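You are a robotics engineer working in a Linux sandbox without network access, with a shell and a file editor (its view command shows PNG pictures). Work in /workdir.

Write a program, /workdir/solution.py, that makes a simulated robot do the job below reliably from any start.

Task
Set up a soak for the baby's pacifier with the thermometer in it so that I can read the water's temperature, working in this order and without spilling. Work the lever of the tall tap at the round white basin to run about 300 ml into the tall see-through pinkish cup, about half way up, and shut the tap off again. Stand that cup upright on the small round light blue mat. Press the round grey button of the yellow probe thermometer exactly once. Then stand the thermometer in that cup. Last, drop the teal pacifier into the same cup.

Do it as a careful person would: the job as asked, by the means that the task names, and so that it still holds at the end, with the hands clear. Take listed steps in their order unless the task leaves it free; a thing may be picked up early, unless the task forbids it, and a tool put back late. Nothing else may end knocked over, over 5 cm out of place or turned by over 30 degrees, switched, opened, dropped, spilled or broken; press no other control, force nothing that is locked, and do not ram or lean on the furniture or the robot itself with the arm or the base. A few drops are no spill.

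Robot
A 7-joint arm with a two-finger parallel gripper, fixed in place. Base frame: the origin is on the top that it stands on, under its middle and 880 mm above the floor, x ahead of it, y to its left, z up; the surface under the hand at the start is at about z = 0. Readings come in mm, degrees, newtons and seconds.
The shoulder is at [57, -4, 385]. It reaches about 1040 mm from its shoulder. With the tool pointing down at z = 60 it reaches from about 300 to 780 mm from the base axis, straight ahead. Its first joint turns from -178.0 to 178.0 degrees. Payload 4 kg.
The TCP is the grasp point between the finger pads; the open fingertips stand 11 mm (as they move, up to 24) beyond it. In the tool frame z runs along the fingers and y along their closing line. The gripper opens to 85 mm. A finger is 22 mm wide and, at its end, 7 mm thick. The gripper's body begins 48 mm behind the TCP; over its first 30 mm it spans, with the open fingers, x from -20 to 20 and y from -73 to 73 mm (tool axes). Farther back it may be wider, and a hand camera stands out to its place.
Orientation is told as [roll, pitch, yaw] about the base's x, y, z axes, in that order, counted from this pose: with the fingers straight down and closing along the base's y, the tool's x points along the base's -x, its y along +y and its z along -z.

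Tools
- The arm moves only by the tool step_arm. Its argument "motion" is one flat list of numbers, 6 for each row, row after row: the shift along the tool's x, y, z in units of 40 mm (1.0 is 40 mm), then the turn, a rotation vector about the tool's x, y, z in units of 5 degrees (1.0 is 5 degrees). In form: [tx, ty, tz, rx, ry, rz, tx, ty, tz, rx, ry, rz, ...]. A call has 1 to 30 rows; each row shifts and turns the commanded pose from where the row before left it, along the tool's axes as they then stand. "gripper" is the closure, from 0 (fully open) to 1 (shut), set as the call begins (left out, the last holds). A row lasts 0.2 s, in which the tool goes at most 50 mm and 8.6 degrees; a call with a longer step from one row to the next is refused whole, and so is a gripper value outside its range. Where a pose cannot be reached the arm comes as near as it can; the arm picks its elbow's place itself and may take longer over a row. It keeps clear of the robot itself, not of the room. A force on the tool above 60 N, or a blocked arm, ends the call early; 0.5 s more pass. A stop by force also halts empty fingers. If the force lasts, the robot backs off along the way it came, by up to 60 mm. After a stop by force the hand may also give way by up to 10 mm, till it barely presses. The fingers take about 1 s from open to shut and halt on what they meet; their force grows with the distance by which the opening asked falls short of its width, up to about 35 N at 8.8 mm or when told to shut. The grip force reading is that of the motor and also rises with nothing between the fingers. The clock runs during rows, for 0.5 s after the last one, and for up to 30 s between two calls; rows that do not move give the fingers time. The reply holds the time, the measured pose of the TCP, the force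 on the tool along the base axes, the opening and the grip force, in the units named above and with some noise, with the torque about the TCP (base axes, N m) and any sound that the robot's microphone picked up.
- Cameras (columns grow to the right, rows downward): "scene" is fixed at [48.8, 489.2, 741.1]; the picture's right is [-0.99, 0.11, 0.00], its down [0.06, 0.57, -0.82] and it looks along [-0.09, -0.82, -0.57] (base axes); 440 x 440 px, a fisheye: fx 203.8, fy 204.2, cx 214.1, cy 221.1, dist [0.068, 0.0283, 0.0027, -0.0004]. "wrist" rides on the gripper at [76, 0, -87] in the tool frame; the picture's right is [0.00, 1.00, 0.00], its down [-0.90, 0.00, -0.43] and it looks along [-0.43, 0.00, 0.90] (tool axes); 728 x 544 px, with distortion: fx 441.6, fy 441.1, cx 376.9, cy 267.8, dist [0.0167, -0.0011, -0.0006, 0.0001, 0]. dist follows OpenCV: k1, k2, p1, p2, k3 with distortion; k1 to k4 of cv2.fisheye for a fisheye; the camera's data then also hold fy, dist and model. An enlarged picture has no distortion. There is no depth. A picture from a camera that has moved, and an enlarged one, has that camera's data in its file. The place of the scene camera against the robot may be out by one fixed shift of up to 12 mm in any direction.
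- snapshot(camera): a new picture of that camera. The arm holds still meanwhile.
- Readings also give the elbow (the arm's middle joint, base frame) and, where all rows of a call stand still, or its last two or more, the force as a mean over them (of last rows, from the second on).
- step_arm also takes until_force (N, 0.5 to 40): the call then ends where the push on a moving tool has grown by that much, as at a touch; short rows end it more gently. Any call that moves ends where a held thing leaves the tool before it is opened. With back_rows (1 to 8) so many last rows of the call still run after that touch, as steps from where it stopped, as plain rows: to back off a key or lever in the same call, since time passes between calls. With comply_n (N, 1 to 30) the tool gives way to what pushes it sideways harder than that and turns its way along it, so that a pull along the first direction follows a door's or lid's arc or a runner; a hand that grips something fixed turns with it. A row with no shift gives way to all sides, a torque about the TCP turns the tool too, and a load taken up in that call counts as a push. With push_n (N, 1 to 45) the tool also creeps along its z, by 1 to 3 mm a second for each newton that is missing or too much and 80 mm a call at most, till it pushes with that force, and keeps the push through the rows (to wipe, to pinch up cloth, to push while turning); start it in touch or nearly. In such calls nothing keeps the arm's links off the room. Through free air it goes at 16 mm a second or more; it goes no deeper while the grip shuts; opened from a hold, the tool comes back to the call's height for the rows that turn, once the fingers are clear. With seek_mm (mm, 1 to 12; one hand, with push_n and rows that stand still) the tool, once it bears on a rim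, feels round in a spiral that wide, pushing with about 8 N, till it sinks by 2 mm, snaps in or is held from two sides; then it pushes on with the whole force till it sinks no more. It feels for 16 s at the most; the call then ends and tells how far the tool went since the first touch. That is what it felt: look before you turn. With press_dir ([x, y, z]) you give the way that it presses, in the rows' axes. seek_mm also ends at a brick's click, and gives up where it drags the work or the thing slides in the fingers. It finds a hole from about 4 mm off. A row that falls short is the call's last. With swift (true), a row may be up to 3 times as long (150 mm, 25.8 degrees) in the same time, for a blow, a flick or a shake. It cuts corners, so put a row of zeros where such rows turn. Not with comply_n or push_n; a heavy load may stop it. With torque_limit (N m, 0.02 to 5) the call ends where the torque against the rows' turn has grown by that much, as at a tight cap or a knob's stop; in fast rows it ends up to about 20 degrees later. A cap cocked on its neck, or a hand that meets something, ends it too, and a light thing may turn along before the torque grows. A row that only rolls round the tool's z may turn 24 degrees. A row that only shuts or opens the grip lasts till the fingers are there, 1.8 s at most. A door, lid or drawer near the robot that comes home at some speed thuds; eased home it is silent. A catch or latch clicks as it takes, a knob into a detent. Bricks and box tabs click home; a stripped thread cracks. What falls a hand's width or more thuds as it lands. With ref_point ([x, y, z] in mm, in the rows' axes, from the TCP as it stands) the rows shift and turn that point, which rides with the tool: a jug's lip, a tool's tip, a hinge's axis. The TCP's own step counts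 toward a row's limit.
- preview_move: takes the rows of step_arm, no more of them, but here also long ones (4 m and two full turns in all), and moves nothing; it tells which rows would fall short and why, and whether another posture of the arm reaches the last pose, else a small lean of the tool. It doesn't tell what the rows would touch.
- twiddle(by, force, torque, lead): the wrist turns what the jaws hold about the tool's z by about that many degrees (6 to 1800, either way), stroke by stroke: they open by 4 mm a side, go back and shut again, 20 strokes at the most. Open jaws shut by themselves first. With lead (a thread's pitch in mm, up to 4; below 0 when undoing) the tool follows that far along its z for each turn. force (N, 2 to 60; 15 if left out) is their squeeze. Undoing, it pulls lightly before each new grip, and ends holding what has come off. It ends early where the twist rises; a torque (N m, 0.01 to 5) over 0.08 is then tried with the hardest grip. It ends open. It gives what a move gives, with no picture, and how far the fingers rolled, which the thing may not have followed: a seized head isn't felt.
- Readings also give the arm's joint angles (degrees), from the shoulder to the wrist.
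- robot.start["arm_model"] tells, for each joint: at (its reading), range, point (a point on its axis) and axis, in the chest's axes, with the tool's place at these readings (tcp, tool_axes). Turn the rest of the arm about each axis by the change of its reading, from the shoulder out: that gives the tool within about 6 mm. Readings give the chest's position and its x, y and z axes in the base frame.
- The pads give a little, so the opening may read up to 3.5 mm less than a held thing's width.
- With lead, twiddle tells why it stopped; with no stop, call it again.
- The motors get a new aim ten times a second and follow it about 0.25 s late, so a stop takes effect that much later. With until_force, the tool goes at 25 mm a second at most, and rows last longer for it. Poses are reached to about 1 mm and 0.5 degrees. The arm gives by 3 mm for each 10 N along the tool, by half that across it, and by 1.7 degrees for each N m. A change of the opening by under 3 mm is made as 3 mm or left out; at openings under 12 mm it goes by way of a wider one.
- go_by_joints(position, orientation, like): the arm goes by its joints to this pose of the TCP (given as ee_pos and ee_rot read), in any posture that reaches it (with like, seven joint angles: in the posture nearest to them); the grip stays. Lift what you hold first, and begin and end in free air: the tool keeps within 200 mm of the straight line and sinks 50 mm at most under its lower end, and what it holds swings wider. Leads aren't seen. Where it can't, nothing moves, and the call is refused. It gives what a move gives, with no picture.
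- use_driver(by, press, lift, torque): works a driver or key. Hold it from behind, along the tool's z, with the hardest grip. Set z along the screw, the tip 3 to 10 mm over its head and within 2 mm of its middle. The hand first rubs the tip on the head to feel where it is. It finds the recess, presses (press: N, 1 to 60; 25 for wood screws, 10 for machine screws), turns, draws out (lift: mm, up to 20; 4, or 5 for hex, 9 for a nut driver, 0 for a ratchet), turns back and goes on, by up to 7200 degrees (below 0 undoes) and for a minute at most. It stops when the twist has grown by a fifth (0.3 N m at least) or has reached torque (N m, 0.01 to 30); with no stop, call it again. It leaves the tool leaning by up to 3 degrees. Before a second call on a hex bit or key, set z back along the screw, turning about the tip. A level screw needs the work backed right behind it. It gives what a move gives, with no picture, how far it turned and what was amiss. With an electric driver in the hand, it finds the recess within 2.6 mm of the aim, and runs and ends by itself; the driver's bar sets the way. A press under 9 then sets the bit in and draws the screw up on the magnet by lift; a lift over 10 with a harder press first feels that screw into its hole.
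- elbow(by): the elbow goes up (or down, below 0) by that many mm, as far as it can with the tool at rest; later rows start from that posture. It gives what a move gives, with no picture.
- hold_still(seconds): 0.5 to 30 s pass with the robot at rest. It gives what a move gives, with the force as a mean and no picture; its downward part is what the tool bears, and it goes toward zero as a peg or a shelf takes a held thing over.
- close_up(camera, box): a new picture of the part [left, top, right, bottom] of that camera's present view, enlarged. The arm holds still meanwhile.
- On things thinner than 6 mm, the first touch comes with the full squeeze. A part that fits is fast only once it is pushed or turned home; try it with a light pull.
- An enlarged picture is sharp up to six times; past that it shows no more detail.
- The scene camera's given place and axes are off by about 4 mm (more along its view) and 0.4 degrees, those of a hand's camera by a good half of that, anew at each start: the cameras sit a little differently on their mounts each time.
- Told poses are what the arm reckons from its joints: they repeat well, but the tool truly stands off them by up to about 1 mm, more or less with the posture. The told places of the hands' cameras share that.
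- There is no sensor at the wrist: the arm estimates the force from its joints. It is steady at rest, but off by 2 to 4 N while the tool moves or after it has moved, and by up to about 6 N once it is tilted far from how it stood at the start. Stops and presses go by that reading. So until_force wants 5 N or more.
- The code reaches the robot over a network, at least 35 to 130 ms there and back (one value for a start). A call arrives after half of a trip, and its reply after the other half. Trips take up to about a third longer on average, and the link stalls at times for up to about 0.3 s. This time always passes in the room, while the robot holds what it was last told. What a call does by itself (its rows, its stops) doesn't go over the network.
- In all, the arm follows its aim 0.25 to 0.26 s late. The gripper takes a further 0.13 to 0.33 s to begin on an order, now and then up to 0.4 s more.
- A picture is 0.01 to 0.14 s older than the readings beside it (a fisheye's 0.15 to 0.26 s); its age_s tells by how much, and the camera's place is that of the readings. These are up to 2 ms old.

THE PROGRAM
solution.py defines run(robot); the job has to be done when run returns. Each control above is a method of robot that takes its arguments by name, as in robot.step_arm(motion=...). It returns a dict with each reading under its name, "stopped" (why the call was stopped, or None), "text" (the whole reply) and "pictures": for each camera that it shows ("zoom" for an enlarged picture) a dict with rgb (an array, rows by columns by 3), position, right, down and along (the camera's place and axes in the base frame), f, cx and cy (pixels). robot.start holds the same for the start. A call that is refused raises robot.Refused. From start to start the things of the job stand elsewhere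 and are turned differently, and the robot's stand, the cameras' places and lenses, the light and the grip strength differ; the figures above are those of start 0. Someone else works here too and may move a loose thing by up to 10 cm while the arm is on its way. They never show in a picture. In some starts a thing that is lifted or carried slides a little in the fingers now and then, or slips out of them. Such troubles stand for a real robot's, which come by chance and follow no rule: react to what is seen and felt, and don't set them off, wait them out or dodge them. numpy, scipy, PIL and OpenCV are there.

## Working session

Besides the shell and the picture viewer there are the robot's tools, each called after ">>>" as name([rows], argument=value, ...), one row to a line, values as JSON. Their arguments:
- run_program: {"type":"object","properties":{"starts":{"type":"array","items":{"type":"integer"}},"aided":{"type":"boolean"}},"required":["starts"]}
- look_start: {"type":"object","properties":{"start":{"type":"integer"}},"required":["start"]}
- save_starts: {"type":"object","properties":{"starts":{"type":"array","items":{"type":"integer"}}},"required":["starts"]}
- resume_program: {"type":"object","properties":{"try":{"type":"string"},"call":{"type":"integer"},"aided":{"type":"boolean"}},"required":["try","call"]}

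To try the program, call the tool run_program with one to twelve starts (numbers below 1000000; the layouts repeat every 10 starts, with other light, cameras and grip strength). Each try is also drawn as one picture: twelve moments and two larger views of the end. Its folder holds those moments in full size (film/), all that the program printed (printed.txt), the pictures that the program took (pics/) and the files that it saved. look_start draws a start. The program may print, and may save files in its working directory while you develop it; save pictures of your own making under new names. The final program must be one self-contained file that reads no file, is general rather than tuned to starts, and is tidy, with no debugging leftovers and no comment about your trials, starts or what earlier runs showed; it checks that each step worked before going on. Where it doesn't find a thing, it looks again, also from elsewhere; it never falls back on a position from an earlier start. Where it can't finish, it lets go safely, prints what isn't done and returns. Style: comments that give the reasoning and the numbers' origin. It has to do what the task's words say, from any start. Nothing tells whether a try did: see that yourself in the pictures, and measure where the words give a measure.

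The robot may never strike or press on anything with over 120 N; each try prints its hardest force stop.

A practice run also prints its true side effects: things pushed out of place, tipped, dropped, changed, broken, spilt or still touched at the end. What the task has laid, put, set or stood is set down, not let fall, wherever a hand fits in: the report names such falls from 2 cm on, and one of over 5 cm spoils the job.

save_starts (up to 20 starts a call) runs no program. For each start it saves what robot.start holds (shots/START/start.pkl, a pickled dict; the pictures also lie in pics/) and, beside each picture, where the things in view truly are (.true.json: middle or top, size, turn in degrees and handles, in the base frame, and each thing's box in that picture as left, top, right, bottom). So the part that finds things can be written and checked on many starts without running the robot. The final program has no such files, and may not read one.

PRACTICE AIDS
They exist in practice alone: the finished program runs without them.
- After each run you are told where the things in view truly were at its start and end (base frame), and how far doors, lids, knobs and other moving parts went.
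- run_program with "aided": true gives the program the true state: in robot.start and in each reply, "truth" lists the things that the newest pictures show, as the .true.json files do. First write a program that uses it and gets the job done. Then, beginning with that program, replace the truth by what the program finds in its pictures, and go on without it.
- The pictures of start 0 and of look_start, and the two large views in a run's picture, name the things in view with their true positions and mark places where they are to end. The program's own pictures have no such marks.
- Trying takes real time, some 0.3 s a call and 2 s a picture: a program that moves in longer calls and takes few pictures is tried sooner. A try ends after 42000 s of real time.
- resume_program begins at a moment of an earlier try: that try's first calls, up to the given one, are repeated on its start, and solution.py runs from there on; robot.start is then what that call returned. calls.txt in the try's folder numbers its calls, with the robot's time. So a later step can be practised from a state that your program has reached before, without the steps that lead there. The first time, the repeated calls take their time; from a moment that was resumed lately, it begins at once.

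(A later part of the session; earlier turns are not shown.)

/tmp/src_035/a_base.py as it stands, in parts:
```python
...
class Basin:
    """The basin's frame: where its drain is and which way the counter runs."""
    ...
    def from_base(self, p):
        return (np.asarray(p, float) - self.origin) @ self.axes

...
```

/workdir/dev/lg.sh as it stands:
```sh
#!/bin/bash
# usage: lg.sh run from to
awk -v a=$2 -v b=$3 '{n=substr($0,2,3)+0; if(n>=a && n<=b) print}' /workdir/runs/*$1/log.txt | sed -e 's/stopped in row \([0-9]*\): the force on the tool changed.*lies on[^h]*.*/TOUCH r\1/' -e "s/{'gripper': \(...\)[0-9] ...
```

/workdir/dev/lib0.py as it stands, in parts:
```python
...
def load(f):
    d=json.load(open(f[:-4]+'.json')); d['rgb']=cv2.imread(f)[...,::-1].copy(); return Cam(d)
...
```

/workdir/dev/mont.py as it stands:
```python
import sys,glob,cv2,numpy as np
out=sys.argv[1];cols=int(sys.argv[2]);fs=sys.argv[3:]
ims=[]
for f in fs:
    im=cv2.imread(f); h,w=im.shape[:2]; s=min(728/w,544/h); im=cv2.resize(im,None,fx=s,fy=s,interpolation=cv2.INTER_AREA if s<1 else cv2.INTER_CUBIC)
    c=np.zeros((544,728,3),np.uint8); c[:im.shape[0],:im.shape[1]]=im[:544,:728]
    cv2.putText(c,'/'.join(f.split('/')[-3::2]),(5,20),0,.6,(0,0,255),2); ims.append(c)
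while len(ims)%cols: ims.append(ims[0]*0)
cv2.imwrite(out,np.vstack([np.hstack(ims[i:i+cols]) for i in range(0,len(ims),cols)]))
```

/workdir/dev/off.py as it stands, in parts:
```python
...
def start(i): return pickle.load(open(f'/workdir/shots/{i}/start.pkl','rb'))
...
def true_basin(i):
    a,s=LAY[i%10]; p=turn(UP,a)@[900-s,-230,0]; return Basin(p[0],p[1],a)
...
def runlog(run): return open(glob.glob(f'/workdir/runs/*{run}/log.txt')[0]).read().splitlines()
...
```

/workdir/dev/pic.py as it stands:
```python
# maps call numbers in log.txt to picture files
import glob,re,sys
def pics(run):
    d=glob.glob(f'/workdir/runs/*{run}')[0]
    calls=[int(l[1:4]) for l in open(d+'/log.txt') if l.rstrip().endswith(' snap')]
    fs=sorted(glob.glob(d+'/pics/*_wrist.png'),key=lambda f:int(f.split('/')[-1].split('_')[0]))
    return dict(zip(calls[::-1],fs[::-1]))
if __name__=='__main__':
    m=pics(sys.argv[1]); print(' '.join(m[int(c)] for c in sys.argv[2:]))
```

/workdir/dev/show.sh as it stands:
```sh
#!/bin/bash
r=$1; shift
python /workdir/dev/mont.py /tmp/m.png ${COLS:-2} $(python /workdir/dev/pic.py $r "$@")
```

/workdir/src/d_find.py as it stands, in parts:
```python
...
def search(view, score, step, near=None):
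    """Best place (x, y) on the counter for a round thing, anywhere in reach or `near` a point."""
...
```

View /tmp/m.png

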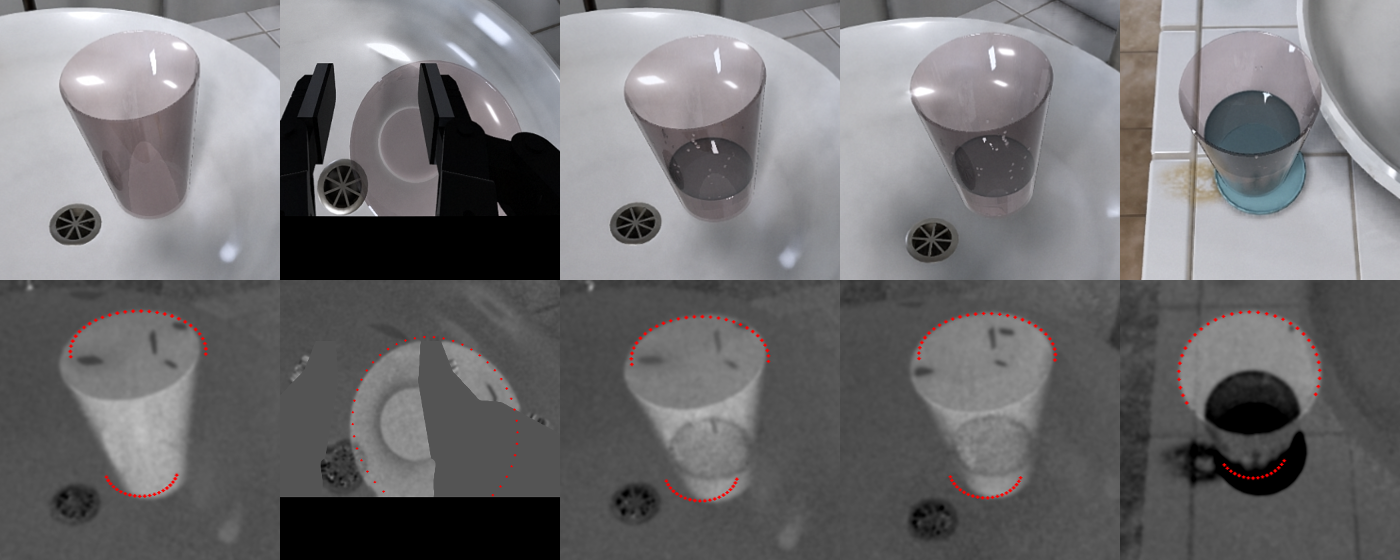

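```bash
cd /workdir; dev/lg.sh 037_start158 44 76 | cut -c1-140 | grep -E "step|find_cup"; dev/lg.sh 037_start158 158 168 | cut -c1-140 | grep -E "step"; for r in runs/037_* runs/028_*; do echo -n "$r "; grep -E "fit_basin" $r/log.txt | tail -1 | sed 's/.*Basin/B/' | tr '\n' ' '; grep -E "find_cup.* 12\. *\]" $r/log.txt | head -4 | sed 's/.*S(\[//; s/ *12\. *\],//; s/, 0.0)//' | tr '\n' '|' | tr -s ' '; echo; done
```

```text
[ 44 102.3] step 1 p [535.1 112.2 198. ] w 38.5 F [-4.3 1.8 1.8] 
[ 45 106.2] step 16 {'until_force': 8} p [535.2 113.5 123.2] w 38.5 F [-2.8 1.4 4.8] 
[ 46 107.8] step 2 g1.0 p [535.2 112.8 123.7] w 13.3 F [-2.8 0.9 6.9] 
[ 47 109.2] step 4 p [534.5 113.6 148. ] w 12.5 F [-2.9 2. 2.7] 
[ 48 126.5] step 30 p [ 810.7 -255. 195. ] w 10.4 F [-3.6 1.6 2.2] 
[ 49 127.7] step 3 p [ 819.3 -263.8 198.8] w 10.4 F [-3.4 1.7 1.7] 
[ 50 129.9] step 8 {'until_force': 8} p [ 815. -265.3 160.3] w 10.4 F [-1.6 2.1 2.7] 
[ 51 132.2] step 12 {'until_force': 6} p [ 814.6 -264.5 143.9] w 10.4 F [-2.4 2. 3.5] TOUCH r9
[ 52 133.6] step 7 {'until_force': 6} p [ 814.9 -264.2 143.5] w 10.4 F [-2.4 2.4 4.3] TOUCH r4
[ 53 135.4] step 2 g0.5 p [ 814.3 -265.2 143.6] w 38.5 F [-2.3 1.5 3.4] 
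[ 54 136.8] step 4 p [ 814.9 -263.6 218.6] w 38.5 F [-2.7 2. 2. ] 
[ 57 144.0] step 2 g0.0 p [ 606.2 -229.5 221.2] w 85.3 F [-1.7 2.9 2.8] 
[ 58 144.0] < find_cup S([ 822.8 -302.4 12. ], 0.56, 0.0) 
[ 60 145.7] < find_cup S([ 821.1 -299.5 12. ], 0.59, 0.0) 
[ 61 147.8] step 2 g0.5 p [ 622.9 -229.4 221.6] w 38.0 F [-3.9 2.7 3. ] 
[ 63 155.2] step 12 {'until_force': 10} p [ 833.5 -258. 209.5] w 38.0 F [-1.9 2.9 3.7] 
[ 64 155.2] < find_cup S([ 816.4 -294.3 12. ], 0.50, 0.0) 
[ 65 156.3] step 1 p [ 829.3 -253. 210.9] w 38.0 F [-0.9 1.5 2.9] 
[ 66 160.1] step 16 {'until_force': 8} p [ 830.1 -253. 133.9] w 38.0 F [-3.1 1.1 5.2] 
[ 67 161.9] step 2 g1.0 p [ 830.4 -254.1 136.4] w 12.7 F [-3. 1.5 6.6] 
[ 68 163.3] step 4 p [ 830.8 -252.6 159.7] w 11.2 F [-1.5 3. 3.3] 
[ 69 167.0] step 4 {'until_force': 8} p [ 816.5 -266.2 159. ] w 11.2 F [-0.5 3.1 3.9] 
[ 70 169.5] step 12 {'until_force': 6} p [ 818.3 -265. 143.5] w 11.2 F [-1.5 2.9 5.5] TOUCH r9
[ 71 170.9] step 7 {'until_force': 6} p [ 817.2 -265.4 143.6] w 11.2 F [-1.7 3.6 6.3] TOUCH r4
[ 72 172.5] step 2 g0.5 p [ 817. -266.2 143.8] w 38.0 F [-1.3 2.3 4.5] 
[ 73 173.9] step 4 p [ 816.7 -266.1 218.1] w 38.0 F [-3. 0.8 1.5] 
[ 75 180.1] step 2 g0.0 p [ 606.3 -229.3 221.5] w 85.3 F [-4. 2. 3.2] 
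[ 76 180.1] < find_cup S([ 822.3 -301.3 12. ], 0.58, 0.0) 
[159 354.7] step 1 p [ 852.7 -276.9 210.6] w 38.0 F [-0.4 1.5 3.3] 
[160 358.5] step 16 {'until_force': 8} p [ 852.7 -275.5 134.6] w 38.0 F [-1. 0.4 5.3] 
[161 360.4] step 2 g1.0 p [ 853. -275.6 138.1] w 10.4 F [-1.6 0. 5.8] 
[162 361.8] step 4 p [ 852.5 -275.4 160.5] w 9.9 F [-0.1 -0.6 1.5] 
[163 366.3] step 4 {'until_force': 8} p [ 838.1 -280.5 159.4] w 9.9 F [0.5 0.2 3.2] 
[164 369.0] step 12 {'until_force': 6} p [ 839.1 -279.5 139.5] w 9.9 F [-0.2 0. 5.1] TOUCH r10
[165 370.4] step 5 {'until_force': 6} p [ 838.8 -279.4 139.2] w 9.9 F [-0.7 1.5 5.6] TOUCH r4
[166 372.0] step 2 g0.5 p [ 838.5 -280.7 139.4] w 38.0 F [-0.1 0.2 4.4] 
[167 373.4] step 4 p [ 838.8 -279.1 214. ] w 38.0 F [-0.1 0.5 1.9] 
runs/037_start150 B([ 899.9 -230.1], 1.1), 0.82)   909.4 -302.2 0.70 | 908.5 -300.9 0.71 | 908.7 -301.4 0.70 | 909.2 -301.9 0.72 |
runs/037_start151 B([ 804.8 -230.8], 0.1), 0.76)   811.4 -303.7 0.74 | 810.8 -302.6 0.76 | 811.3 -303.1 0.74 | 811.7 -302.9 0.75 |
runs/037_start152 B([ 474.9 -799.4], -45.4), 0.81)   424.5 -849.5 0.76 | 424.2 -849.8 0.78 | 423.5 -850. 0.80 | 424.5 -849.5 0.77 |
runs/037_start153 B([763.9 438.5], 46.0), 0.77)  817.4 389.6 0.72 |817.5 389.7 0.74 |817.3 389.4 0.73 |817.3 389.8 0.75 |
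runs/037_start154 B([ 897.4 -228.3], 0.0), 0.83)   898.1 -300.2 0.77 | 898.1 -300.7 0.78 | 897.2 -300.7 0.76 | 897.8 -300.3 0.77 |
runs/037_start155 B([800.8 473.1], 45.3), 0.77)  855.9 423.4 0.80 |855.6 423.2 0.83 |855.4 423. 0.80 |855.1 423.5 0.81 |
runs/037_start156 B([ 806.7 -231.7], -0.4), 0.79)   808.8 -304.2 0.73 | 808.8 -303.5 0.76 | 809. -304.7 0.74 | 809. -303.8 0.75 |
runs/037_start157 B([797.6 473.6], 45.6), 0.76)  850.2 423.5 0.79 |850.4 423.3 0.82 |850.1 424. 0.79 |850.1 424. 0.82 |
runs/037_start158 B([ 806.  -234.8], -0.9), 0.81)   822.8 -302.4 0.56 | 821.1 -299.5 0.59 | 816.4 -294.3 0.50 | 822.3 -301.3 0.58 |
runs/037_start159 B([ 907.3 -233.8], -0.0), 0.80)   916.3 -307.8 0.74 | 915.7 -307.1 0.75 | 916. -307.6 0.74 | 916.4 -307.2 0.74 |
runs/028_start132 B([ 475.2 -804.4], -45.8), 0.81)   420.2 -850.6 0.81 | 420. -850.2 0.82 | 419.6 -850.5 0.81 | 419.9 -850.7 0.82 |
runs/028_start136 B([ 796.5 -232. ], 0.8), 0.78)   800.6 -301.6 0.79 | 800.4 -301.7 0.81 | 800. -301.6 0.79 | 800. -301.8 0.80 |
runs/028_start137 B([802.1 470.5], 45.6), 0.78)  852.3 422.5 0.79 |852.2 422.2 0.81 |851.7 422.5 0.81 |852.4 422.3 0.80 |
runs/028_start143 B([763.3 439. ], 45.4), 0.77)  812.9 392.2 0.84 |811.9 392.2 0.77 |812.5 391.4 0.76 |812.7 392.2 0.76 |
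runs/028_start148 B([ 804.6 -231.4], -0.3), 0.83)   819.1 -300.9 0.83 | 818.4 -300.7 0.83 | 819. -300.7 0.82 | 818.7 -300.8 0.82 |
runs/028_start149 B([ 900.6 -232.4], 0.5), 0.80)   900.7 -301.5 0.78 | 900.3 -301.4 0.79 | 900.5 -301. 0.78 | 900.1 -301.4 0.78 |
```

```bash
cd /workdir; cat > /tmp/q4.py <<'E'
exec(open('/workdir/dev/off.py').read())
rows=[]
for d in sorted(glob.glob('/workdir/runs/0[123]*')):
    run=os.path.basename(d)
    if not os.path.exists(d+'/log.txt') or int(run[:3])<17: continue
    L=runlog(run); n=int(run.split('start')[1]); tb=true_basin(n)
    try:
        m=[re.search(r'Basin\(\[(.*?)\], (.*?)\)',l) for l in L if 'fit_basin' in l][-1]
        b=Basin(*map(float,m.group(1).split()),float(m.group(2)))
        i=[k for k,l in enumerate(L) if '> release' in l][0]
        g=[l for l in L[:i] if "'gripper': 1.0" in l][-1]; z0=float(re.search(r'p \[(.*?)\]',g).group(1).split()[2])
        s=[l for l in L[:i] if ' p [' in l][-1]; z=float(re.search(r'p \[(.*?)\]',s).group(1).split()[2]); w=float(re.search(r' w ([\d.]+)',s).group(1))
        c=[re.search(r'find_cup S\(\[(.*?)\], ([\d.]+)',l) for l in L[i:] if 'find_cup' in l][0]
    except Exception as e: continue
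    p=np.array(c.group(1).split(),float)
    if p[2]!=12: continue
    rows.append((np.hypot(*tb.from_base(p)[:2]),run,tb.from_base(b.origin)[:2],tb.from_base(p)[:2],z-z0,w,c.group(2)))
for r in sorted(rows,key=lambda r:r[0]): print(f'{r[0]:.0f}',r[1][:3],r[1][9:],'basin err',r[2].round(),'cup',r[3].round(),f'dz {r[4]:.1f} w {r[5]} score {r[6]}')
E
python /tmp/q4.py
```

```text
57 021 127 basin err [-0. -1.] cup [ 23. -52.] dz 17.0 w 5.9 score 0.86
63 021 126 basin err [0. 3.] cup [  2. -63.] dz 12.0 w 10.9 score 0.89
64 023 126 basin err [1. 3.] cup [  4. -64.] dz 12.2 w 11.5 score 0.88
64 023 124 basin err [1. 0.] cup [ 16. -62.] dz 18.7 w 8.2 score 0.85
65 021 121 basin err [-1.  1.] cup [ -2. -65.] dz 12.0 w 10.4 score 0.82
65 024 138 basin err [-0.  2.] cup [  1. -65.] dz 12.9 w 12.5 score 0.80
68 028 143 basin err [0. 1.] cup [  2. -67.] dz 12.2 w 12.8 score 0.84
68 023 122 basin err [-2.  3.] cup [  3. -68.] dz 11.3 w 12.4 score 0.81
68 019 110 basin err [-4.  2.] cup [ -2. -68.] dz 12.2 w 9.3 score 0.75
69 021 120 basin err [ 1. -2.] cup [  9. -68.] dz 14.2 w 9.1 score 0.77
69 021 123 basin err [ 5. -2.] cup [ 11. -68.] dz 13.2 w 10.8 score 0.79
69 024 135 basin err [-2. -2.] cup [  4. -69.] dz 12.6 w 12.5 score 0.81
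69 018 105 basin err [-2.  2.] cup [  5. -69.] dz 12.0 w 7.6 score 0.80
69 019 119 basin err [-2.  3.] cup [ 14. -68.] dz 13.9 w 7.0 score 0.78
69 018 101 basin err [-0.  2.] cup [  1. -69.] dz 12.0 w 8.1 score 0.83
69 021 129 basin err [ 1. -2.] cup [  3. -69.] dz 11.9 w 10.4 score 0.82
69 019 112 basin err [-1.  4.] cup [  5. -69.] dz 11.5 w 8.6 score 0.74
70 037 154 basin err [-3.  2.] cup [ -2. -70.] dz 12.5 w 10.4 score 0.77
70 024 134 basin err [-4.  4.] cup [  9. -70.] dz 13.3 w 9.4 score 0.72
70 029 134 basin err [-4.  3.] cup [  2. -70.] dz 14.3 w 10.1 score 0.72
70 024 139 basin err [ 5. -2.] cup [  7. -70.] dz 12.7 w 11.5 score 0.75
70 019 116 basin err [ 6. -1.] cup [  9. -70.] dz 12.0 w 8.5 score 0.82
71 037 152 basin err [1. 1.] cup [  1. -71.] dz 12.1 w 12.4 score 0.76
71 019 113 basin err [0. 1.] cup [  6. -70.] dz 11.7 w 6.5 score 0.80
71 021 128 basin err [ 2. -0.] cup [  5. -71.] dz 12.4 w 10.0 score 0.74
71 023 128 basin err [ 5. -4.] cup [ 13. -70.] dz 14.0 w 10.8 score 0.74
72 028 149 basin err [ 1. -2.] cup [  1. -72.] dz 12.4 w 11.2 score 0.78
72 028 136 basin err [-4. -2.] cup [  1. -72.] dz 12.0 w 12.0 score 0.79
72 024 131 basin err [ 5. -1.] cup [  8. -71.] dz 12.7 w 11.5 score 0.78
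72 037 157 basin err [-1.  1.] cup [  1. -72.] dz 12.2 w 12.9 score 0.79
72 024 132 basin err [ 5. -3.] cup [ 10. -71.] dz 12.8 w 11.9 score 0.83
72 021 124 basin err [ 1. -0.] cup [ 10. -72.] dz 12.3 w 10.5 score 0.82
73 037 153 basin err [ 0. -0.] cup [  3. -73.] dz 12.3 w 12.4 score 0.72
73 024 136 basin err [-3. -2.] cup [  4. -73.] dz 13.5 w 11.2 score 0.80
73 037 150 basin err [-0. -0.] cup [  9. -72.] dz 13.5 w 12.0 score 0.70
73 018 103 basin err [ 1. -2.] cup [  7. -73.] dz 12.1 w 7.6 score 0.80
73 024 133 basin err [-1. -3.] cup [  4. -73.] dz 12.8 w 12.4 score 0.75
73 028 148 basin err [ 5. -1.] cup [ 19. -71.] dz 14.9 w 11.2 score 0.83
74 028 137 basin err [-0. -4.] cup [  1. -74.] dz 13.0 w 12.8 score 0.79
74 029 131 basin err [ 5. -1.] cup [  7. -74.] dz 12.4 w 12.0 score 0.76
74 028 132 basin err [ 5. -3.] cup [ -1. -74.] dz 30.0 w 8.7 score 0.81
74 021 125 basin err [ 2. -4.] cup [ 11. -74.] dz 14.2 w 10.4 score 0.82
75 018 104 basin err [-2. -3.] cup [  2. -74.] dz 11.6 w 8.7 score 0.76
75 037 151 basin err [ 5. -1.] cup [ 11. -74.] dz 13.2 w 11.2 score 0.74
75 017 0 basin err [ 1. -1.] cup [  8. -74.] dz 11.7 w 8.8 score 0.71
75 024 137 basin err [-0. -4.] cup [  1. -75.] dz 12.9 w 12.8 score 0.82
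75 037 156 basin err [ 7. -2.] cup [  9. -74.] dz 12.4 w 12.4 score 0.73
75 019 118 basin err [-1. -2.] cup [  4. -75.] dz 12.4 w 9.2 score 0.77
76 037 158 basin err [ 6. -5.] cup [ 23. -72.] dz 19.8 w 10.4 score 0.56
76 019 114 basin err [ 2. -4.] cup [  8. -76.] dz 12.0 w 8.9 score 0.73
76 037 155 basin err [ 1. -2.] cup [  5. -76.] dz 12.4 w 12.0 score 0.80
76 029 135 basin err [-2. -2.] cup [  9. -76.] dz 17.4 w 10.0 score 0.77
76 024 130 basin err [ 1. -3.] cup [ 17. -74.] dz 14.7 w 9.6 score 0.86
77 029 130 basin err [ 2. -3.] cup [ 10. -76.] dz 19.4 w 10.0 score 0.85
77 019 117 basin err [-3. -1.] cup [ 15. -76.] dz 19.2 w 8.3 score 0.81
79 037 159 basin err [ 7. -4.] cup [ 16. -78.] dz 13.5 w 11.9 score 0.74
```

```bash
cd /workdir; for r in 152 154 156; do echo == $r; n=$(grep -m1 "> lower_thermometer" runs/037_start$r/log.txt | cut -c2-4); m=$(grep -m1 "> drop_pacifier" runs/037_start$r/log.txt | cut -c2-4); dev/lg.sh 037_start$r $n $m | cut -c1-165 | grep -E "find_thermo|fit_held|reach the|reach FAILED|TOUCH|left the|heard|take |lay_|> release|locate S|touch" | grep -v "^.* < lower\|< stand"; done
```

```text
== 152
[124 289.5] < find_thermometer S([ 273. -267.7 7. ], 0.89, 314.3) 
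[124 289.5] < display_is_lit True 
[124 289.5] > take (thermometer, function, 52)
[127 296.0] < find_thermometer S([ 272.9 -268.7 7. ], 0.95, 313.8) 
[127 296.0] < locate S([ 272.9 -268.7 7. ], 0.95, 313.8) 
[129 304.4] < reach the thermometer way 3 of 8 cost 11.2 gap [58.] cpu 0.1
[130 304.4] < find_thermometer S([ 273.5 -267.9 7. ], 0.87, 314.3) 
[133 310.6] < take ([-69.6 0.4 19.3], arr(3, 3)) cpu 2.6
[135 312.0] < reach FAILED the arm has no clear way to look at [ 323. -572. 66.]
[135 312.0] < reach FAILED the arm has no clear way to look at [ 323. -572. 66.]
[135 312.0] < reach FAILED the arm has no clear way to look at [ 323. -572. 66.]
[135 312.0] < reach FAILED the arm has no clear way to look at [ 200. -692. 0.]
[155 360.2] < locate S([ 323.1 -572.5 4. ], 0.67, 0.0) cpu 10.0
[156 360.2] < fit_held_thermometer (([ 236.4 -418.4 215.5], arr(3, 3)), 0.65) 
[158 367.8] < reach the cup way 2 of 33 cost 20.0 gap [60.] cpu 0.9
[159 367.8] < fit_held_thermometer (([ 327.6 -580.6 258.7], arr(3, 3)), 0.71) 
[161 369.7] < fit_held_thermometer (([ 327.1 -579.9 261.1], arr(3, 3)), 0.70) 
[163 377.8] < fit_held_thermometer (([ 325.7 -577.6 126.7], arr(3, 3)), 0.71) 
[164 382.2] step 14 {'until_force': 7} p [ 330.3 -583.2 170.4] w 28.1 F [1.9 0.4 1.8] TOUCH r12
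[167 386.7] < reach FAILED the arm has no clear way to put the thermometer back
[169 397.2] step 30 {'until_force': 6.0} p [ 326.3 -577.5 175. ] w 28.1 F [ 1.2 -2.9 1.7] TOUCH r13
[174 406.0] < locate S([ 325.1 -573.2 4. ], 0.62, 0.0) 
== 154
[140 316.2] < find_thermometer S([377.1 -59.6 7. ], 0.66, 274.3) 
[140 316.2] < display_is_lit True 
[140 316.2] > take (thermometer, function, 52)
[143 320.8] < find_thermometer S([375.3 -59.5 7. ], 0.94, 273.1) 
[143 320.8] < locate S([375.3 -59.5 7. ], 0.94, 273.1) 
[146 329.4] < reach the thermometer way 0 of 8 cost 0.0 gap [29.] cpu 0.5
[147 329.4] < find_thermometer S([375.2 -59.2 7. ], 0.86, 272.9) 
[150 336.0] < take ([-68.1 -0.6 40.3], arr(3, 3)) cpu 3.1
[154 340.8] go_b p [382.7 17.5 141.8] w 0.0 F [-0.9 -0.1 -1.3] q [ 13 33 -1 127 29 27 45] the held thing left the tool; the commanded pose is now the measured one
[154 340.8] < reach FAILED the arm was stopped on its way (the held thing left the tool; the commanded pose is now the measured one)
[154 340.8] < locate FAILED the arm was stopped on its way (the held thing left the tool; the commanded pose is now the measured one)
[154 340.8] < cup_still_on_mat FAILED the arm was stopped on its way (the held thing left the tool; the commanded pose is now the measured one)
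[158 349.8] < locate S([518. 46.3 4. ], 0.65, 0.0) 
[162 357.6] > lay_thermometer_flat ()
[164 363.3] < find_thermometer S([334.3 -45.9 7. ], 0.76, 213.0) 
[164 363.3] < locate S([334.3 -45.9 7. ], 0.76, 213.0) 
[164 363.3] > take (thermometer, function, 52)
[166 365.9] < find_thermometer S([334. -46.3 7. ], 0.75, 213.5) 
[166 365.9] < locate S([334. -46.3 7. ], 0.75, 213.5) 
[167 368.2] < reach FAILED the arm has no clear way to the thermometer
[168 371.5] < reach the thermometer way 6 of 8 cost 45.0 gap [44.] cpu 0.1
[169 371.5] < find_thermometer S([334.4 -44.9 7. ], 0.64, 212.6) 
[172 377.4] < take ([-66.8 0.1 5. ], arr(3, 3)) 
[176 386.0] < locate S([516.3 43.1 4. ], 0.64, 0.0) 
[177 386.0] < fit_held_thermometer (([384.5 -16.1 257.5], arr(3, 3)), 0.91) 
[179 393.8] < reach the cup way 23 of 33 cost 28.8 gap [60.] cpu 0.5
[180 393.8] < fit_held_thermometer (([517.6 46.1 255.5], arr(3, 3)), 0.74) 
[182 398.6] < fit_held_thermometer (([520.3 55.9 262.5], arr(3, 3)), 0.71) 
[184 406.4] < fit_held_thermometer (([517.7 51. 114. ], arr(3, 3)), 0.74) 
[185 408.8] > release ((([500.3 -15.5 223.1], arr(3, 3)), ([500.3 -15.5 263.1], arr(3, 3))))
== 156
[124 288.1] < find_thermometer S([372. 40.1 7. ], 0.68, 299.4) 
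[124 288.1] < display_is_lit True 
[124 288.1] > take (thermometer, function, 52)
[127 293.0] < find_thermometer S([369.6 42.6 7. ], 0.90, 298.8) 
[127 293.0] < locate S([369.6 42.6 7. ], 0.90, 298.8) 
[129 298.4] < reach the thermometer way 0 of 8 cost 0.0 gap [60.] cpu 0.2
[130 298.4] < find_thermometer S([372.5 39.8 7. ], 0.98, 298.5) 
[133 305.2] < take ([-67.7 -0.1 40.2], arr(3, 3)) cpu 2.9
[137 314.6] < locate S([500.9 -71.4 4. ], 0.60, 0.0) 
[138 314.6] < fit_held_thermometer (([368. -52.8 241. ], arr(3, 3)), 0.63) 
[138 314.6] < reach FAILED the arm has no clear way to the cup
[141 329.3] > release ((([336.3 106.3 78.2], arr(3, 3)), ([336.3 105.9 78.3], arr(3, 3))))
[146 337.4] < locate S([504.3 -72.3 4. ], 0.93, 0.0) 
[155 359.0] > lay_thermometer_flat ()
[157 362.9] < find_thermometer S([370.9 42.8 7. ], 0.90, 298.8) 
[157 362.9] < locate S([370.9 42.8 7. ], 0.90, 298.8) 
[157 362.9] > take (thermometer, function, 52)
[159 365.1] < find_thermometer S([371.2 42.5 7. ], 0.91, 298.8) 
[159 365.1] < locate S([371.2 42.5 7. ], 0.91, 298.8) 
[161 370.8] < reach the thermometer way 0 of 8 cost 0.0 gap [60.] cpu 0.2
[162 370.8] < find_thermometer S([299.1 -32.4 7. ], 0.65, 276.4) 
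[165 377.2] < find_thermometer S([295. -28.5 7. ], 0.82, 274.4) 
[165 377.2] < locate S([295. -28.5 7. ], 0.82, 274.4) 
[167 383.2] < reach the thermometer way 1 of 8 cost 2.5 gap [60.] cpu 0.1
[168 383.2] < find_thermometer S([294.9 -32.1 7. ], 0.98, 273.0) 
[171 389.3] < take ([-64.2 0.1 50. ], arr(3, 3)) cpu 5.5
[175 397.3] < locate S([501.6 -71.8 4. ], 0.60, 0.0) 
[176 397.3] < fit_held_thermometer (([376.4 -54.1 230.7], arr(3, 3)), 0.84) 
[178 410.1] < reach the cup way 24 of 33 cost 8.8 gap [60.] cpu 1.2
[179 410.1] < fit_held_thermometer (([504.7 -84.5 239.8], arr(3, 3)), 0.75) 
[181 412.8] < fit_held_thermometer (([503. -80.7 259.2], arr(3, 3)), 0.74) 
[183 420.5] < fit_held_thermometer (([503.5 -79.9 119.2], arr(3, 3)), 0.76) 
[184 423.9] > release ((([493.4 -33.5 263.5], arr(3, 3)), ([493.4 -33.5 303.5], arr(3, 3))))
```

```bash
cd /workdir; dev/lg.sh 037_start152 127 171 | cut -c1-150 | grep -E "go_b|step|reach|find_cup"; dev/lg.sh 037_start156 133 139 | cut -c1-150 | grep -E "go_b|step|reach|find_cup"
```

```text
[128 298.6] step 2 g0.3 p [ 255.5 -250.6 192. ] w 52.4 F [-1.4 0.9 -1.1] 
[129 304.4] go_b p [ 223.7 -218.5 76.7] w 52.4 F [-0.8 -2.6 1.5] q [-47 41 8 140 80 -6 108] 
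[129 304.4] < reach the thermometer way 3 of 8 cost 11.2 gap [58.] cpu 0.1
[131 306.4] step 1 p [ 225.2 -217.5 75.3] w 52.4 F [-0.7 -1.5 1.8] 
[132 309.0] step 10 {'until_force': 8} p [ 224.3 -218. 26.1] w 52.4 F [ 1.9 -0.7 2.7] 
[133 310.6] step 2 g1.0 p [ 224.6 -218.3 26.3] w 28.1 F [ 1.8 -0.8 1.1] 
[135 312.0] step 3 p [ 224.6 -217.8 77.4] w 28.1 F [ 1. -1.1 0.1] 
[135 312.0] REFUSED go_by_joints it found no way there; nothing moved
[135 312.0] REFUSED go_by_joints it found no way there; nothing moved
[135 312.0] REFUSED go_by_joints it found no way there; nothing moved
[135 312.0] REFUSED go_by_joints it found no way there; nothing moved
[135 312.0] REFUSED go_by_joints it found no way there; nothing moved
[135 312.0] REFUSED go_by_joints it found no way there; nothing moved
[135 312.0] REFUSED go_by_joints it found no way there; nothing moved
[135 312.0] REFUSED go_by_joints it found no way there; nothing moved
[135 312.0] < reach FAILED the arm has no clear way to look at [ 323. -572. 66.]
[135 312.0] REFUSED go_by_joints it found no way there; nothing moved
[135 312.0] REFUSED go_by_joints it found no way there; nothing moved
[135 312.0] REFUSED go_by_joints it found no way there; nothing moved
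[135 312.0] REFUSED go_by_joints it found no way there; nothing moved
[135 312.0] REFUSED go_by_joints it found no way there; nothing moved
[135 312.0] REFUSED go_by_joints it found no way there; nothing moved
[135 312.0] REFUSED go_by_joints it found no way there; nothing moved
[135 312.0] REFUSED go_by_joints it found no way there; nothing moved
[135 312.0] < reach FAILED the arm has no clear way to look at [ 323. -572. 66.]
[135 312.0] REFUSED go_by_joints it found no way there; nothing moved
[135 312.0] REFUSED go_by_joints it found no way there; nothing moved
[135 312.0] REFUSED go_by_joints it found no way there; nothing moved
[135 312.0] REFUSED go_by_joints it found no way there; nothing moved
[135 312.0] REFUSED go_by_joints it found no way there; nothing moved
[135 312.0] REFUSED go_by_joints it found no way there; nothing moved
[135 312.0] REFUSED go_by_joints it found no way there; nothing moved
[135 312.0] REFUSED go_by_joints it found no way there; nothing moved
[135 312.0] < reach FAILED the arm has no clear way to look at [ 323. -572. 66.]
[135 312.0] REFUSED go_by_joints it found no way there; nothing moved
[135 312.0] REFUSED go_by_joints it found no way there; nothing moved
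[135 312.0] REFUSED go_by_joints it found no way there; nothing moved
[135 312.0] REFUSED go_by_joints it found no way there; nothing moved
[135 312.0] REFUSED go_by_joints it found no way there; nothing moved
[135 312.0] REFUSED go_by_joints it found no way there; nothing moved
[135 312.0] REFUSED go_by_joints it found no way there; nothing moved
[135 312.0] REFUSED go_by_joints it found no way there; nothing moved
[135 312.0] < reach FAILED the arm has no clear way to look at [ 200. -692. 0.]
[135 312.0] REFUSED go_by_joints it found no way there; nothing moved
[136 322.1] go_b p [ 135.4 -350.2 129. ] w 28.1 F [ 0.5 -0.5 -0.5] q [-66 36 0 124 37 24 70] 
[137 326.0] go_b p [ 406.6 -480.6 368.5] w 28.1 F [-2.7 -0.4 -1.1] q [-66 28 -9 82 -9 52 36] 
[137 326.0] < reach look at [ 477. -517. 0.] way 36 of 90 cost 5.0 gap [60.] cpu 0.5
[138 326.0] < find_cup S([ 322.8 -571.3 0. ], 0.42, 0.0) 
[139 329.1] go_b p [ 201.1 -366.2 377.3] w 28.1 F [-1.5 0. 2.2] q [-67 6 4 106 -3 57 11] 
[139 329.1] < reach look at [ 202. -366. 0.] way 6 of 90 cost 8.0 gap [60.] cpu 0.5
[140 329.1] < find_cup S([ 74.7 -391.5 0. ], 0.28, 0.0) 
[141 333.9] go_b p [ 180.3 -756.4 368.4] w 28.1 F [ 0.2 -2.5 0.9] q [-81 53 2 34 -4 71 6] 
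[141 333.9] < reach look at [ 199. -833. 0.] way 0 of 90 cost 0.0 gap [39.] cpu 0.3
[142 333.9] < find_cup S([ 147. -485.4 0. ], 0.25, 0.0) 
[143 338.6] go_b p [ 267.8 -278.9 367.6] w 28.1 F [-1.3 -2.7 -1.4] q [-55 10 -2 103 1 70 6] 
[143 338.6] < reach look at [ 210. -218. 0.] way 12 of 90 cost 16.7 gap [60.] cpu 0.5
[144 338.6] < find_cup S([-49. 41.1 0. ], 0.36, 0.0) 
[145 342.0] go_b p [ 82.5 -591.3 419. ] w 28.1 F [ 0.8 -0.8 0.6] q [-90 23 -1 79 -1 55 4] 
[146 345.2] step 12 {'until_force': 10} p [ 58.8 -590.9 368. ] w 28.1 F [-0.3 0.2 0.5] 
[146 345.2] < reach look at [ 66. -670. 0.] way 0 of 90 cost 0.0 gap [26.] cpu 0.5
[147 345.2] < find_cup S([ 332.3 -568. 0. ], 0.52, 0.0) 
[148 348.6] go_b p [ 470.7 -609.9 368.8] w 28.1 F [-0.2 -1.6 2.1] q [-58 46 -3 48 1 64 4] 
[148 348.6] < reach look at [ 518. -672. 0.] way 0 of 90 cost 0.0 gap [60.] cpu 0.4
[149 348.6] < find_cup S([ 606.9 -605.8 0. ], 0.29, 0.0) 
[150 352.9] go_b p [ 24.8 -371.9 377. ] w 28.1 F [-1.4 -0.7 0.3] q [-90 4 8 109 -3 57 13] 
[150 352.9] < reach look at [ 25. -372. 0.] way 6 of 90 cost 8.0 gap [60.] cpu 0.4
[151 352.9] < find_cup S([-159.7 -290.9 0. ], 0.30, 0.0) 
[152 355.7] go_b p [ 247.9 -454. 368. ] w 28.1 F [ 0.3 -0.9 0.8] q [-72 13 -3 104 -4 41 11] 
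[152 355.7] < reach look at [ 286. -522. 0.] way 0 of 90 cost 0.0 gap [60.] cpu 0.4
[153 355.7] < find_cup S([ 322.5 -569.9 0. ], 0.73, 0.0) 
[154 360.2] go_b p [ 249.1 -440.1 276.8] w 28.1 F [-0.1 -4. 0.5] q [-82 19 -13 135 11 -15 -1] 
[154 360.2] < reach look at [ 323. -570. 66.] way 0 of 90 cost 0.0 gap [60.] cpu 0.5
[155 360.2] < find_cup S([ 323.1 -572.5 4. ], 0.67, 0.0) 
[157 365.0] go_b p [ 325. -575. 374.8] w 28.1 F [ 0.6 -1.1 1.1] q [-71 28 -1 124 12 -43 -5] 
[158 367.8] step 11 {'until_force': 10} p [ 324.7 -574.5 324.1] w 28.1 F [ 2.5 -2.2 1.8] 
[158 367.8] < reach the cup way 2 of 33 cost 20.0 gap [60.] cpu 0.9
[160 369.7] step 1 {'until_force': 7} p [ 324.6 -574.7 324.7] w 28.1 F [ 2.8 -1.8 1.2] 
[162 377.8] step 29 {'until_force': 7} p [ 324.9 -575.8 180.3] w 28.1 F [0.2 0.9 0.6] 
[164 382.2] step 14 {'until_force': 7} p [ 330.3 -583.2 170.4] w 28.1 F [1.9 0.4 1.8] TOUCH r12
[165 383.2] step 2 g1.0 p [ 329.5 -583.4 170.5] w 28.1 F [2.6 0.1 1.8] 
[166 385.4] step 8 p [ 328.1 -581.9 312.4] w 28.1 F [ 2.4 -1.7 -0.9] 
[167 386.7] step 4 p [ 325.2 -574.3 375.4] w 28.1 F [ 1.6 -0.3 -0.4] 
[167 386.7] REFUSED go_by_joints it found no way there; nothing moved
[167 386.7] REFUSED go_by_joints it found no way there; nothing moved
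[167 386.7] REFUSED go_by_joints it found no way there; nothing moved
[167 386.7] REFUSED go_by_joints it found no way there; nothing moved
[167 386.7] < reach FAILED the arm has no clear way to put the thermometer back
[168 393.9] step 30 {'until_force': 6.0} p [ 325.9 -576.5 227.5] w 28.1 F [ 0.7 -1. 0. ] 
[169 397.2] step 30 {'until_force': 6.0} p [ 326.3 -577.5 175. ] w 28.1 F [ 1.2 -2.9 1.7] TOUCH r13
[170 398.8] step 2 g0.3 p [ 326.4 -577.5 175. ] w 52.0 F [ 1.4 -2.9 1.6] 
[171 401.6] step 11 p [ 325.1 -574.4 375.8] w 52.0 F [ 2.2 -0.7 -0.9] 
[133 305.2] step 2 g1.0 p [336.3 106.4 28.3] w 27.9 F [ 1.2 1.2 -0.8] 
[135 306.5] step 3 p [335.8 106.9 79. ] w 27.9 F [ 0.5 1.7 -2.9] 
[136 314.6] go_b p [401.7 -57.6 304. ] w 27.9 F [ 1.3 1.6 -0.2] q [-12 -3 -1 141 -9 11 12] 
[136 314.6] < reach look at [503. -72. 66.] way 6 of 90 cost 8.0 gap [60.] cpu 0.5
[137 314.6] < find_cup S([500.9 -71.4 4. ], 0.60, 0.0) 
[138 314.6] REFUSED go_by_joints it found no way there; nothing moved
[138 314.6] REFUSED go_by_joints it found no way there; nothing moved
[138 314.6] REFUSED go_by_joints it found no way there; nothing moved
[138 314.6] REFUSED go_by_joints it found no way there; nothing moved
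[138 314.6] REFUSED go_by_joints it found no way there; nothing moved
[138 314.6] REFUSED go_by_joints it found no way there; nothing moved
[138 314.6] REFUSED go_by_joints it found no way there; nothing moved
[138 314.6] REFUSED go_by_joints it found no way there; nothing moved
[138 314.6] < reach FAILED the arm has no clear way to the cup
[139 318.8] step 2 g1.0 p [401.7 -57.6 303.8] w 27.9 F [ 1.3 1.6 -0.1] 
```

```bash
cd /workdir; COLS=3 dev/show.sh 037_start152 134 156 163 >/dev/null; cp /tmp/m.png /tmp/m1.png; COLS=3 dev/show.sh 037_start156 134 138 176 > /dev/null; python -c "
import cv2,numpy as np
a=cv2.imread('/tmp/m1.png');b=cv2.imread('/tmp/m.png');m=np.vstack([a,b]);cv2.imwrite('/tmp/m.png',cv2.resize(m,None,fx=1400/m.shape[1],fy=1400/m.shape[1],interpolation=cv2.INTER_AREA))"
```

```text
(no output)
```

View /tmp/m.png

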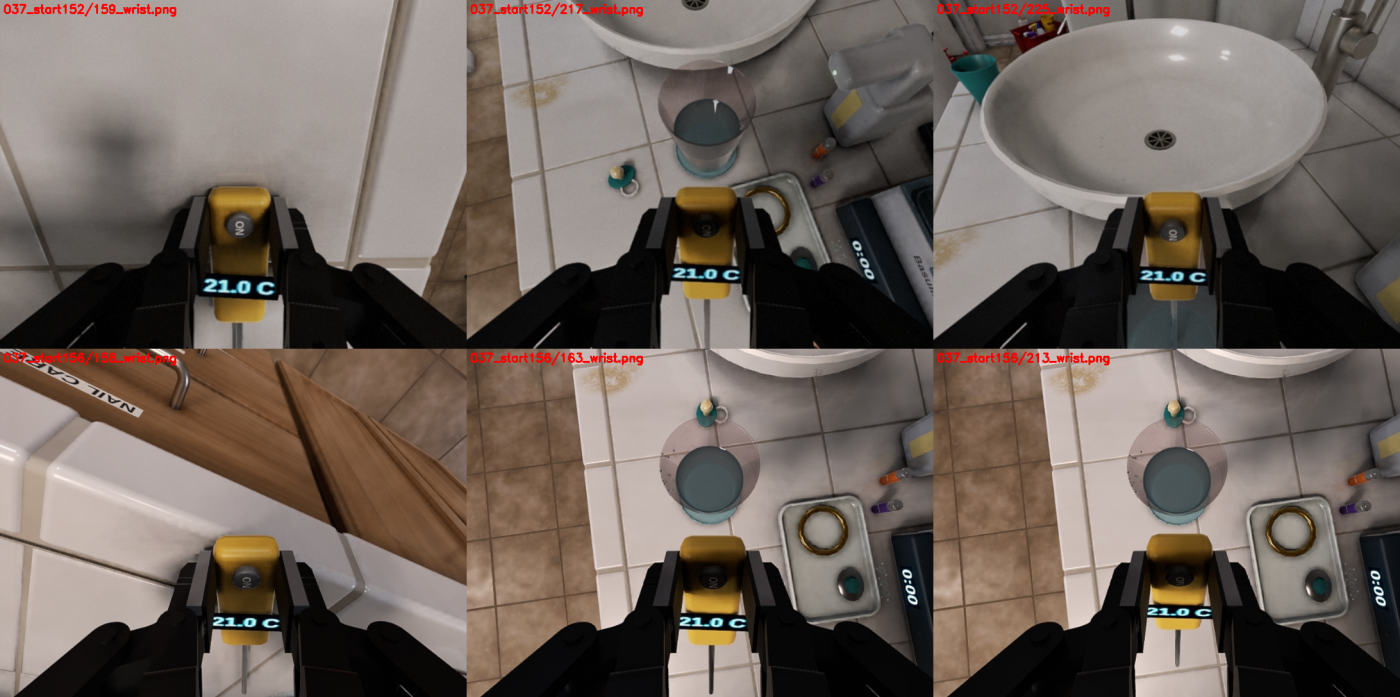

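```bash
cd /workdir; grep -c REFUSED runs/03[5-7]*/log.txt runs/028*/log.txt runs/024*/log.txt | tr '\n' ' ' | sed 's/runs\///g; s/\/log.txt//g'; echo; cat runs/0[23]*/log.txt | grep REFUSED | sed 's/.*REFUSED//' | sort | uniq -c; ls runs/037_start156; sed -n '137,142p' runs/037_start156/calls.txt | cut -c1-300; grep -n -i refus runs/037_start156/calls.txt | head -3
```

```text
035_start134:0 036_start135:0 037_start150:11 037_start151:2 037_start152:37 037_start153:0 037_start154:1 037_start155:0 037_start156:11 037_start157:0 037_start158:0 037_start159:0 028_start132:34 028_start136:0 028_start137:0 028_start143:0 028_start148:0 028_start149:0 024_start130:0 024_start131:2 024_start132:0 024_start133:0 024_start134:2 024_start135:0 024_start136:0 024_start137:0 024_start138:0 024_start139:0 
    173  go_by_joints it found no way there; nothing moved
calls.txt
film
film.png
log.txt
pics
printed.txt
solution.py
137 314.6 s snapshot
138 314.8 s snapshot
139 318.8 s step_arm
140 326.5 s go_by_joints
141 329.3 s step_arm
142 330.8 s step_arm
```

```bash
cd /workdir; sed -n 1,40p dev/mc.py | cut -c1-200; python - <<'E'
import pickle
s=pickle.load(open('/workdir/shots/0/start.pkl','rb')); print(s['arm_model']['range'])
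E
for r in 037_start150 037_start151 037_start154 028_start132 024_start131 024_start134; do echo $r; dev/lg.sh $r 0 400 | grep -E "go_b|REFUSED|reach" | cut -c1-130 | uniq -c | grep -B1 -A2 REFUSED | grep -v "^--" | head -14; done
```

```text
exec(open('/workdir/dev/off.py').read())
E=pickle.load(open('/workdir/dev/E.pkl','rb'))
def plan(i,name,move):
    job=Job(FR(i)); room,arm=job.room,job.arm; b=true_basin(i); room.set_basin(b); room.floor=0
    for e in E[i][0]: room.add_edges(e)
    S=dict(zip(('thermometer','pacifier','cup','mat'),(Sighting(*s) for s in E[i][1:])))
    for n in S: job.note(n,S[n])
    if name:
        s=S[name]._replace(place=S[name].place+[*move[:2],0],angle=S[name].angle+move[2]); pts=s.place+THINGS[name].points@turn(UP,s.angle).T; L=b.from_base(pts)
        others=np.vstack([room.edges]+[room.clouds[n].data for n in S if n!=name and (n,name) not in (('cup','mat'),('cup','thermometer'),('cup','pacifier'))])
        if L[:,1].max()>345 or L[:,1].min()<-300 or L[:,0].max()>200 or level_distance(L,[0,0,0]).min()<195 or cKDTree(others[:,:2]).query(pts[:,:2])[0].min()<8 or box_distance(pts*[1,1,0],ROBOT_FOOT)
        S[name]=s; job.note(name,s)
    out=[]; arm.joints=np.array([azimuth_of(b.origin),27,1,118,0,-4,-1.])
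    def best(tag,wc,here=False,thing=None,**ck):
        ways,costs=wc; gap=3
        for attempt in range(2 if thing else 1):
            if attempt: room.forget_low_edges(S[thing].place); gap=-5
            sl=None if here else arm.shortlist(ways,costs,gap,**ck)
            R=[] if sl==[] else arm.rank(*((np.tile(arm.joints,(len(ways),1)),np.arange(len(ways))) if here else arm.postures_for(ways,sl)),ways,costs,gap,**ck)
            if R: break
        if not R: out.append(tag+' NONE'); return None
        k,q=R[0]; P,_=arm.trace(q[None],[ways[k]]); g=arm.gaps(P[0],**ck).min()
        out.append('%s #%d c%.0f g%.0f%s e%.0f-%.0f'%(tag,k,costs[k],g,'!' if gap<3 else '',P[0,:,3].min(),P[0,:,3].max())); arm.joints=P[0,-1]; return ways[k]
    def carry(tag,goal):
        w=best(tag,ways_to_cup(job.seen['cup']),thing='cup',opening=38,ignore=('cup','counter'))
        if w:
            p,ax=w[-1]; th=job.seen['cup']; pts=(th.place+CUP_POINTS-p)@ax; pts=pts[np.unique(np.round(pts/16),axis=0,return_index=True)[1]]
            arm.load=np.c_[pts,np.full(len(pts),5.)]; room.forget('cup'); arm.opening=10
            arm.position,arm.axes=p+25*UP+b.beside(th.place,16)-th.place,ax; arm.joints=arm.model.solve(arm.joints[None],arm.position,ax,8)[0][0]
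            def choose(ways,costs,purpose):
                w=best('carry',(ways,costs),True); raise StopIteration
            arm.choose=choose
            try: job.carry_cup(goal)
            except StopIteration: pass
        arm.load=NO_LOAD; job.note('cup',Sighting(b.beside(goal,2),1))
    sp=at_height(b.to_base(SPOUT),12)
    if name in ('cup',None): carry('cup',sp)
    if name=='cup': return out
    job.note('cup',Sighting(sp,1))
    if name is None: best('lever',ways_to_lever(Sighting(b.to_base(LEVER_PIVOT+[0,-3,0]),1),b),opening=42,ignore=('lever',))
[[-175.0, 175.0], [-126.0, 126.0], [-175.0, 175.0], [2.0, 145.0], [-175.0, 175.0], [-117.0, 117.0], [-175.0, 175.0]]
037_start150
      1 [190 420.1] < reach look at [627. -32. 66.] way 0 of 90 cost 0.0 gap [60.] cpu 0.3
      1 [191 420.1] REFUSED go_by_joints it found no way there; nothing moved
      1 [192 424.5] go_b p [666.7 16.9 393.1] w 12.0 F [-1.6 -2.2 -1.1] q [-18 19 -19 111 -80 4 90] 
      7 [192 424.5] REFUSED go_by_joints it found no way there; nothing moved
      1 [192 424.5] < reach FAILED the arm has no clear way to look at [627. -32. 66.]
      3 [192 424.5] REFUSED go_by_joints it found no way there; nothing moved
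      1 [193 430.8] go_b p [ 497.9 -279.8 344.5] w 12.0 F [-0.9 0.6 -1.7] q [-37 14 -3 115 -7 17 11] 
      1 [193 430.8] < reach look at [ 632. -355. 0.] way 3 of 90 cost 8.0 gap [60.] cpu 0.5
037_start151
      1 [135 305.4] < reach look at [ 540. -151. 66.] way 6 of 90 cost 8.0 gap [60.] cpu 0.4
      2 [137 305.4] REFUSED go_by_joints it found no way there; nothing moved
      1 [138 312.6] go_b p [555.2 7.1 339.3] w 27.9 F [1.4 0.2 0.9] q [-52 26 -39 138 41 -36 0] 
      1 [139 314.4] go_b p [ 537.5 -151.3 331.3] w 27.9 F [2.9 0.6 0.3] q [-76 37 -41 136 51 -42 4] 
037_start154
      1 [146 329.4] < reach the thermometer way 0 of 8 cost 0.0 gap [29.] cpu 0.5
      1 [153 338.6] REFUSED go_by_joints it found no way there; nothing moved
      1 [154 340.8] go_b p [382.7 17.5 141.8] w 0.0 F [-0.9 -0.1 -1.3] q [ 13 33 -1 127 29 27 45] the held thing left the tool; the comman
      1 [154 340.8] < reach FAILED the arm was stopped on its way (the held thing left the tool; the commanded pose is now the measured on
028_start132
      1 [129 292.4] < reach the thermometer way 3 of 8 cost 11.2 gap [60.] cpu 0.2
      8 [136 300.6] REFUSED go_by_joints it found no way there; nothing moved
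      1 [136 300.6] < reach FAILED the arm has no clear way to look at [ 330. -570. 66.]
      8 [136 300.6] REFUSED go_by_joints it found no way there; nothing moved
      1 [136 300.6] < reach FAILED the arm has no clear way to look at [ 330. -570. 66.]
      8 [136 300.6] REFUSED go_by_joints it found no way there; nothing moved
      1 [136 300.6] < reach FAILED the arm has no clear way to look at [ 330. -570. 66.]
      8 [136 300.6] REFUSED go_by_joints it found no way there; nothing moved
      1 [136 300.6] < reach FAILED the arm has no clear way to look at [ 201. -695. 0.]
      2 [136 300.6] REFUSED go_by_joints it found no way there; nothing moved
      1 [137 311.7] go_b p [ 130.9 -358.8 128.9] w 28.1 F [-2.1 1.1 -0.5] q [-67 36 0 124 37 25 70] 
      1 [138 315.8] go_b p [ 409.3 -484.7 369.3] w 28.1 F [-2.5 0.1 0. ] q [-65 28 -6 81 -11 52 37] 
024_start131
      1 [131 286.5] < reach look at [ 531. -149. 66.] way 6 of 90 cost 8.0 gap [60.] cpu 0.5
      2 [133 286.5] REFUSED go_by_joints it found no way there; nothing moved
      1 [134 291.2] go_b p [ 488.6 -171.1 383.9] w 28.0 F [-0.6 -1.3 0.1] q [-37 2 -11 140 18 -17 20] 
      1 [135 294.1] go_b p [ 523.2 -150.7 335. ] w 28.0 F [ 0.3 -2.7 0.1] q [-78 37 -40 139 53 -45 5] 
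024_start134
      1 [146 318.6] < reach the thermometer way 0 of 8 cost 0.0 gap [23.] cpu 0.5
      1 [153 326.5] REFUSED go_by_joints it found no way there; nothing moved
      1 [154 331.2] go_b p [466.1 42.2 320.6] w 28.0 F [ 0.2 1.3 -2.1] q [ 5 8 -2 118 1 37 -2] 
      1 [154 331.2] < reach look at [512. 46. 66.] way 12 of 90 cost 16.7 gap [60.] cpu 0.3
      1 [156 331.2] REFUSED go_by_joints it found no way there; nothing moved
      1 [157 335.4] go_b p [533.1 170.9 320.9] w 28.0 F [-1.2 0.4 -2.2] q [ 21 13 2 125 -20 3 -13] 
      1 [158 342.5] go_b p [510.9 45.7 331.9] w 28.0 F [ 0.8 0.7 -2. ] q [ 42 32 -3 129 -93 -70 21] 
```

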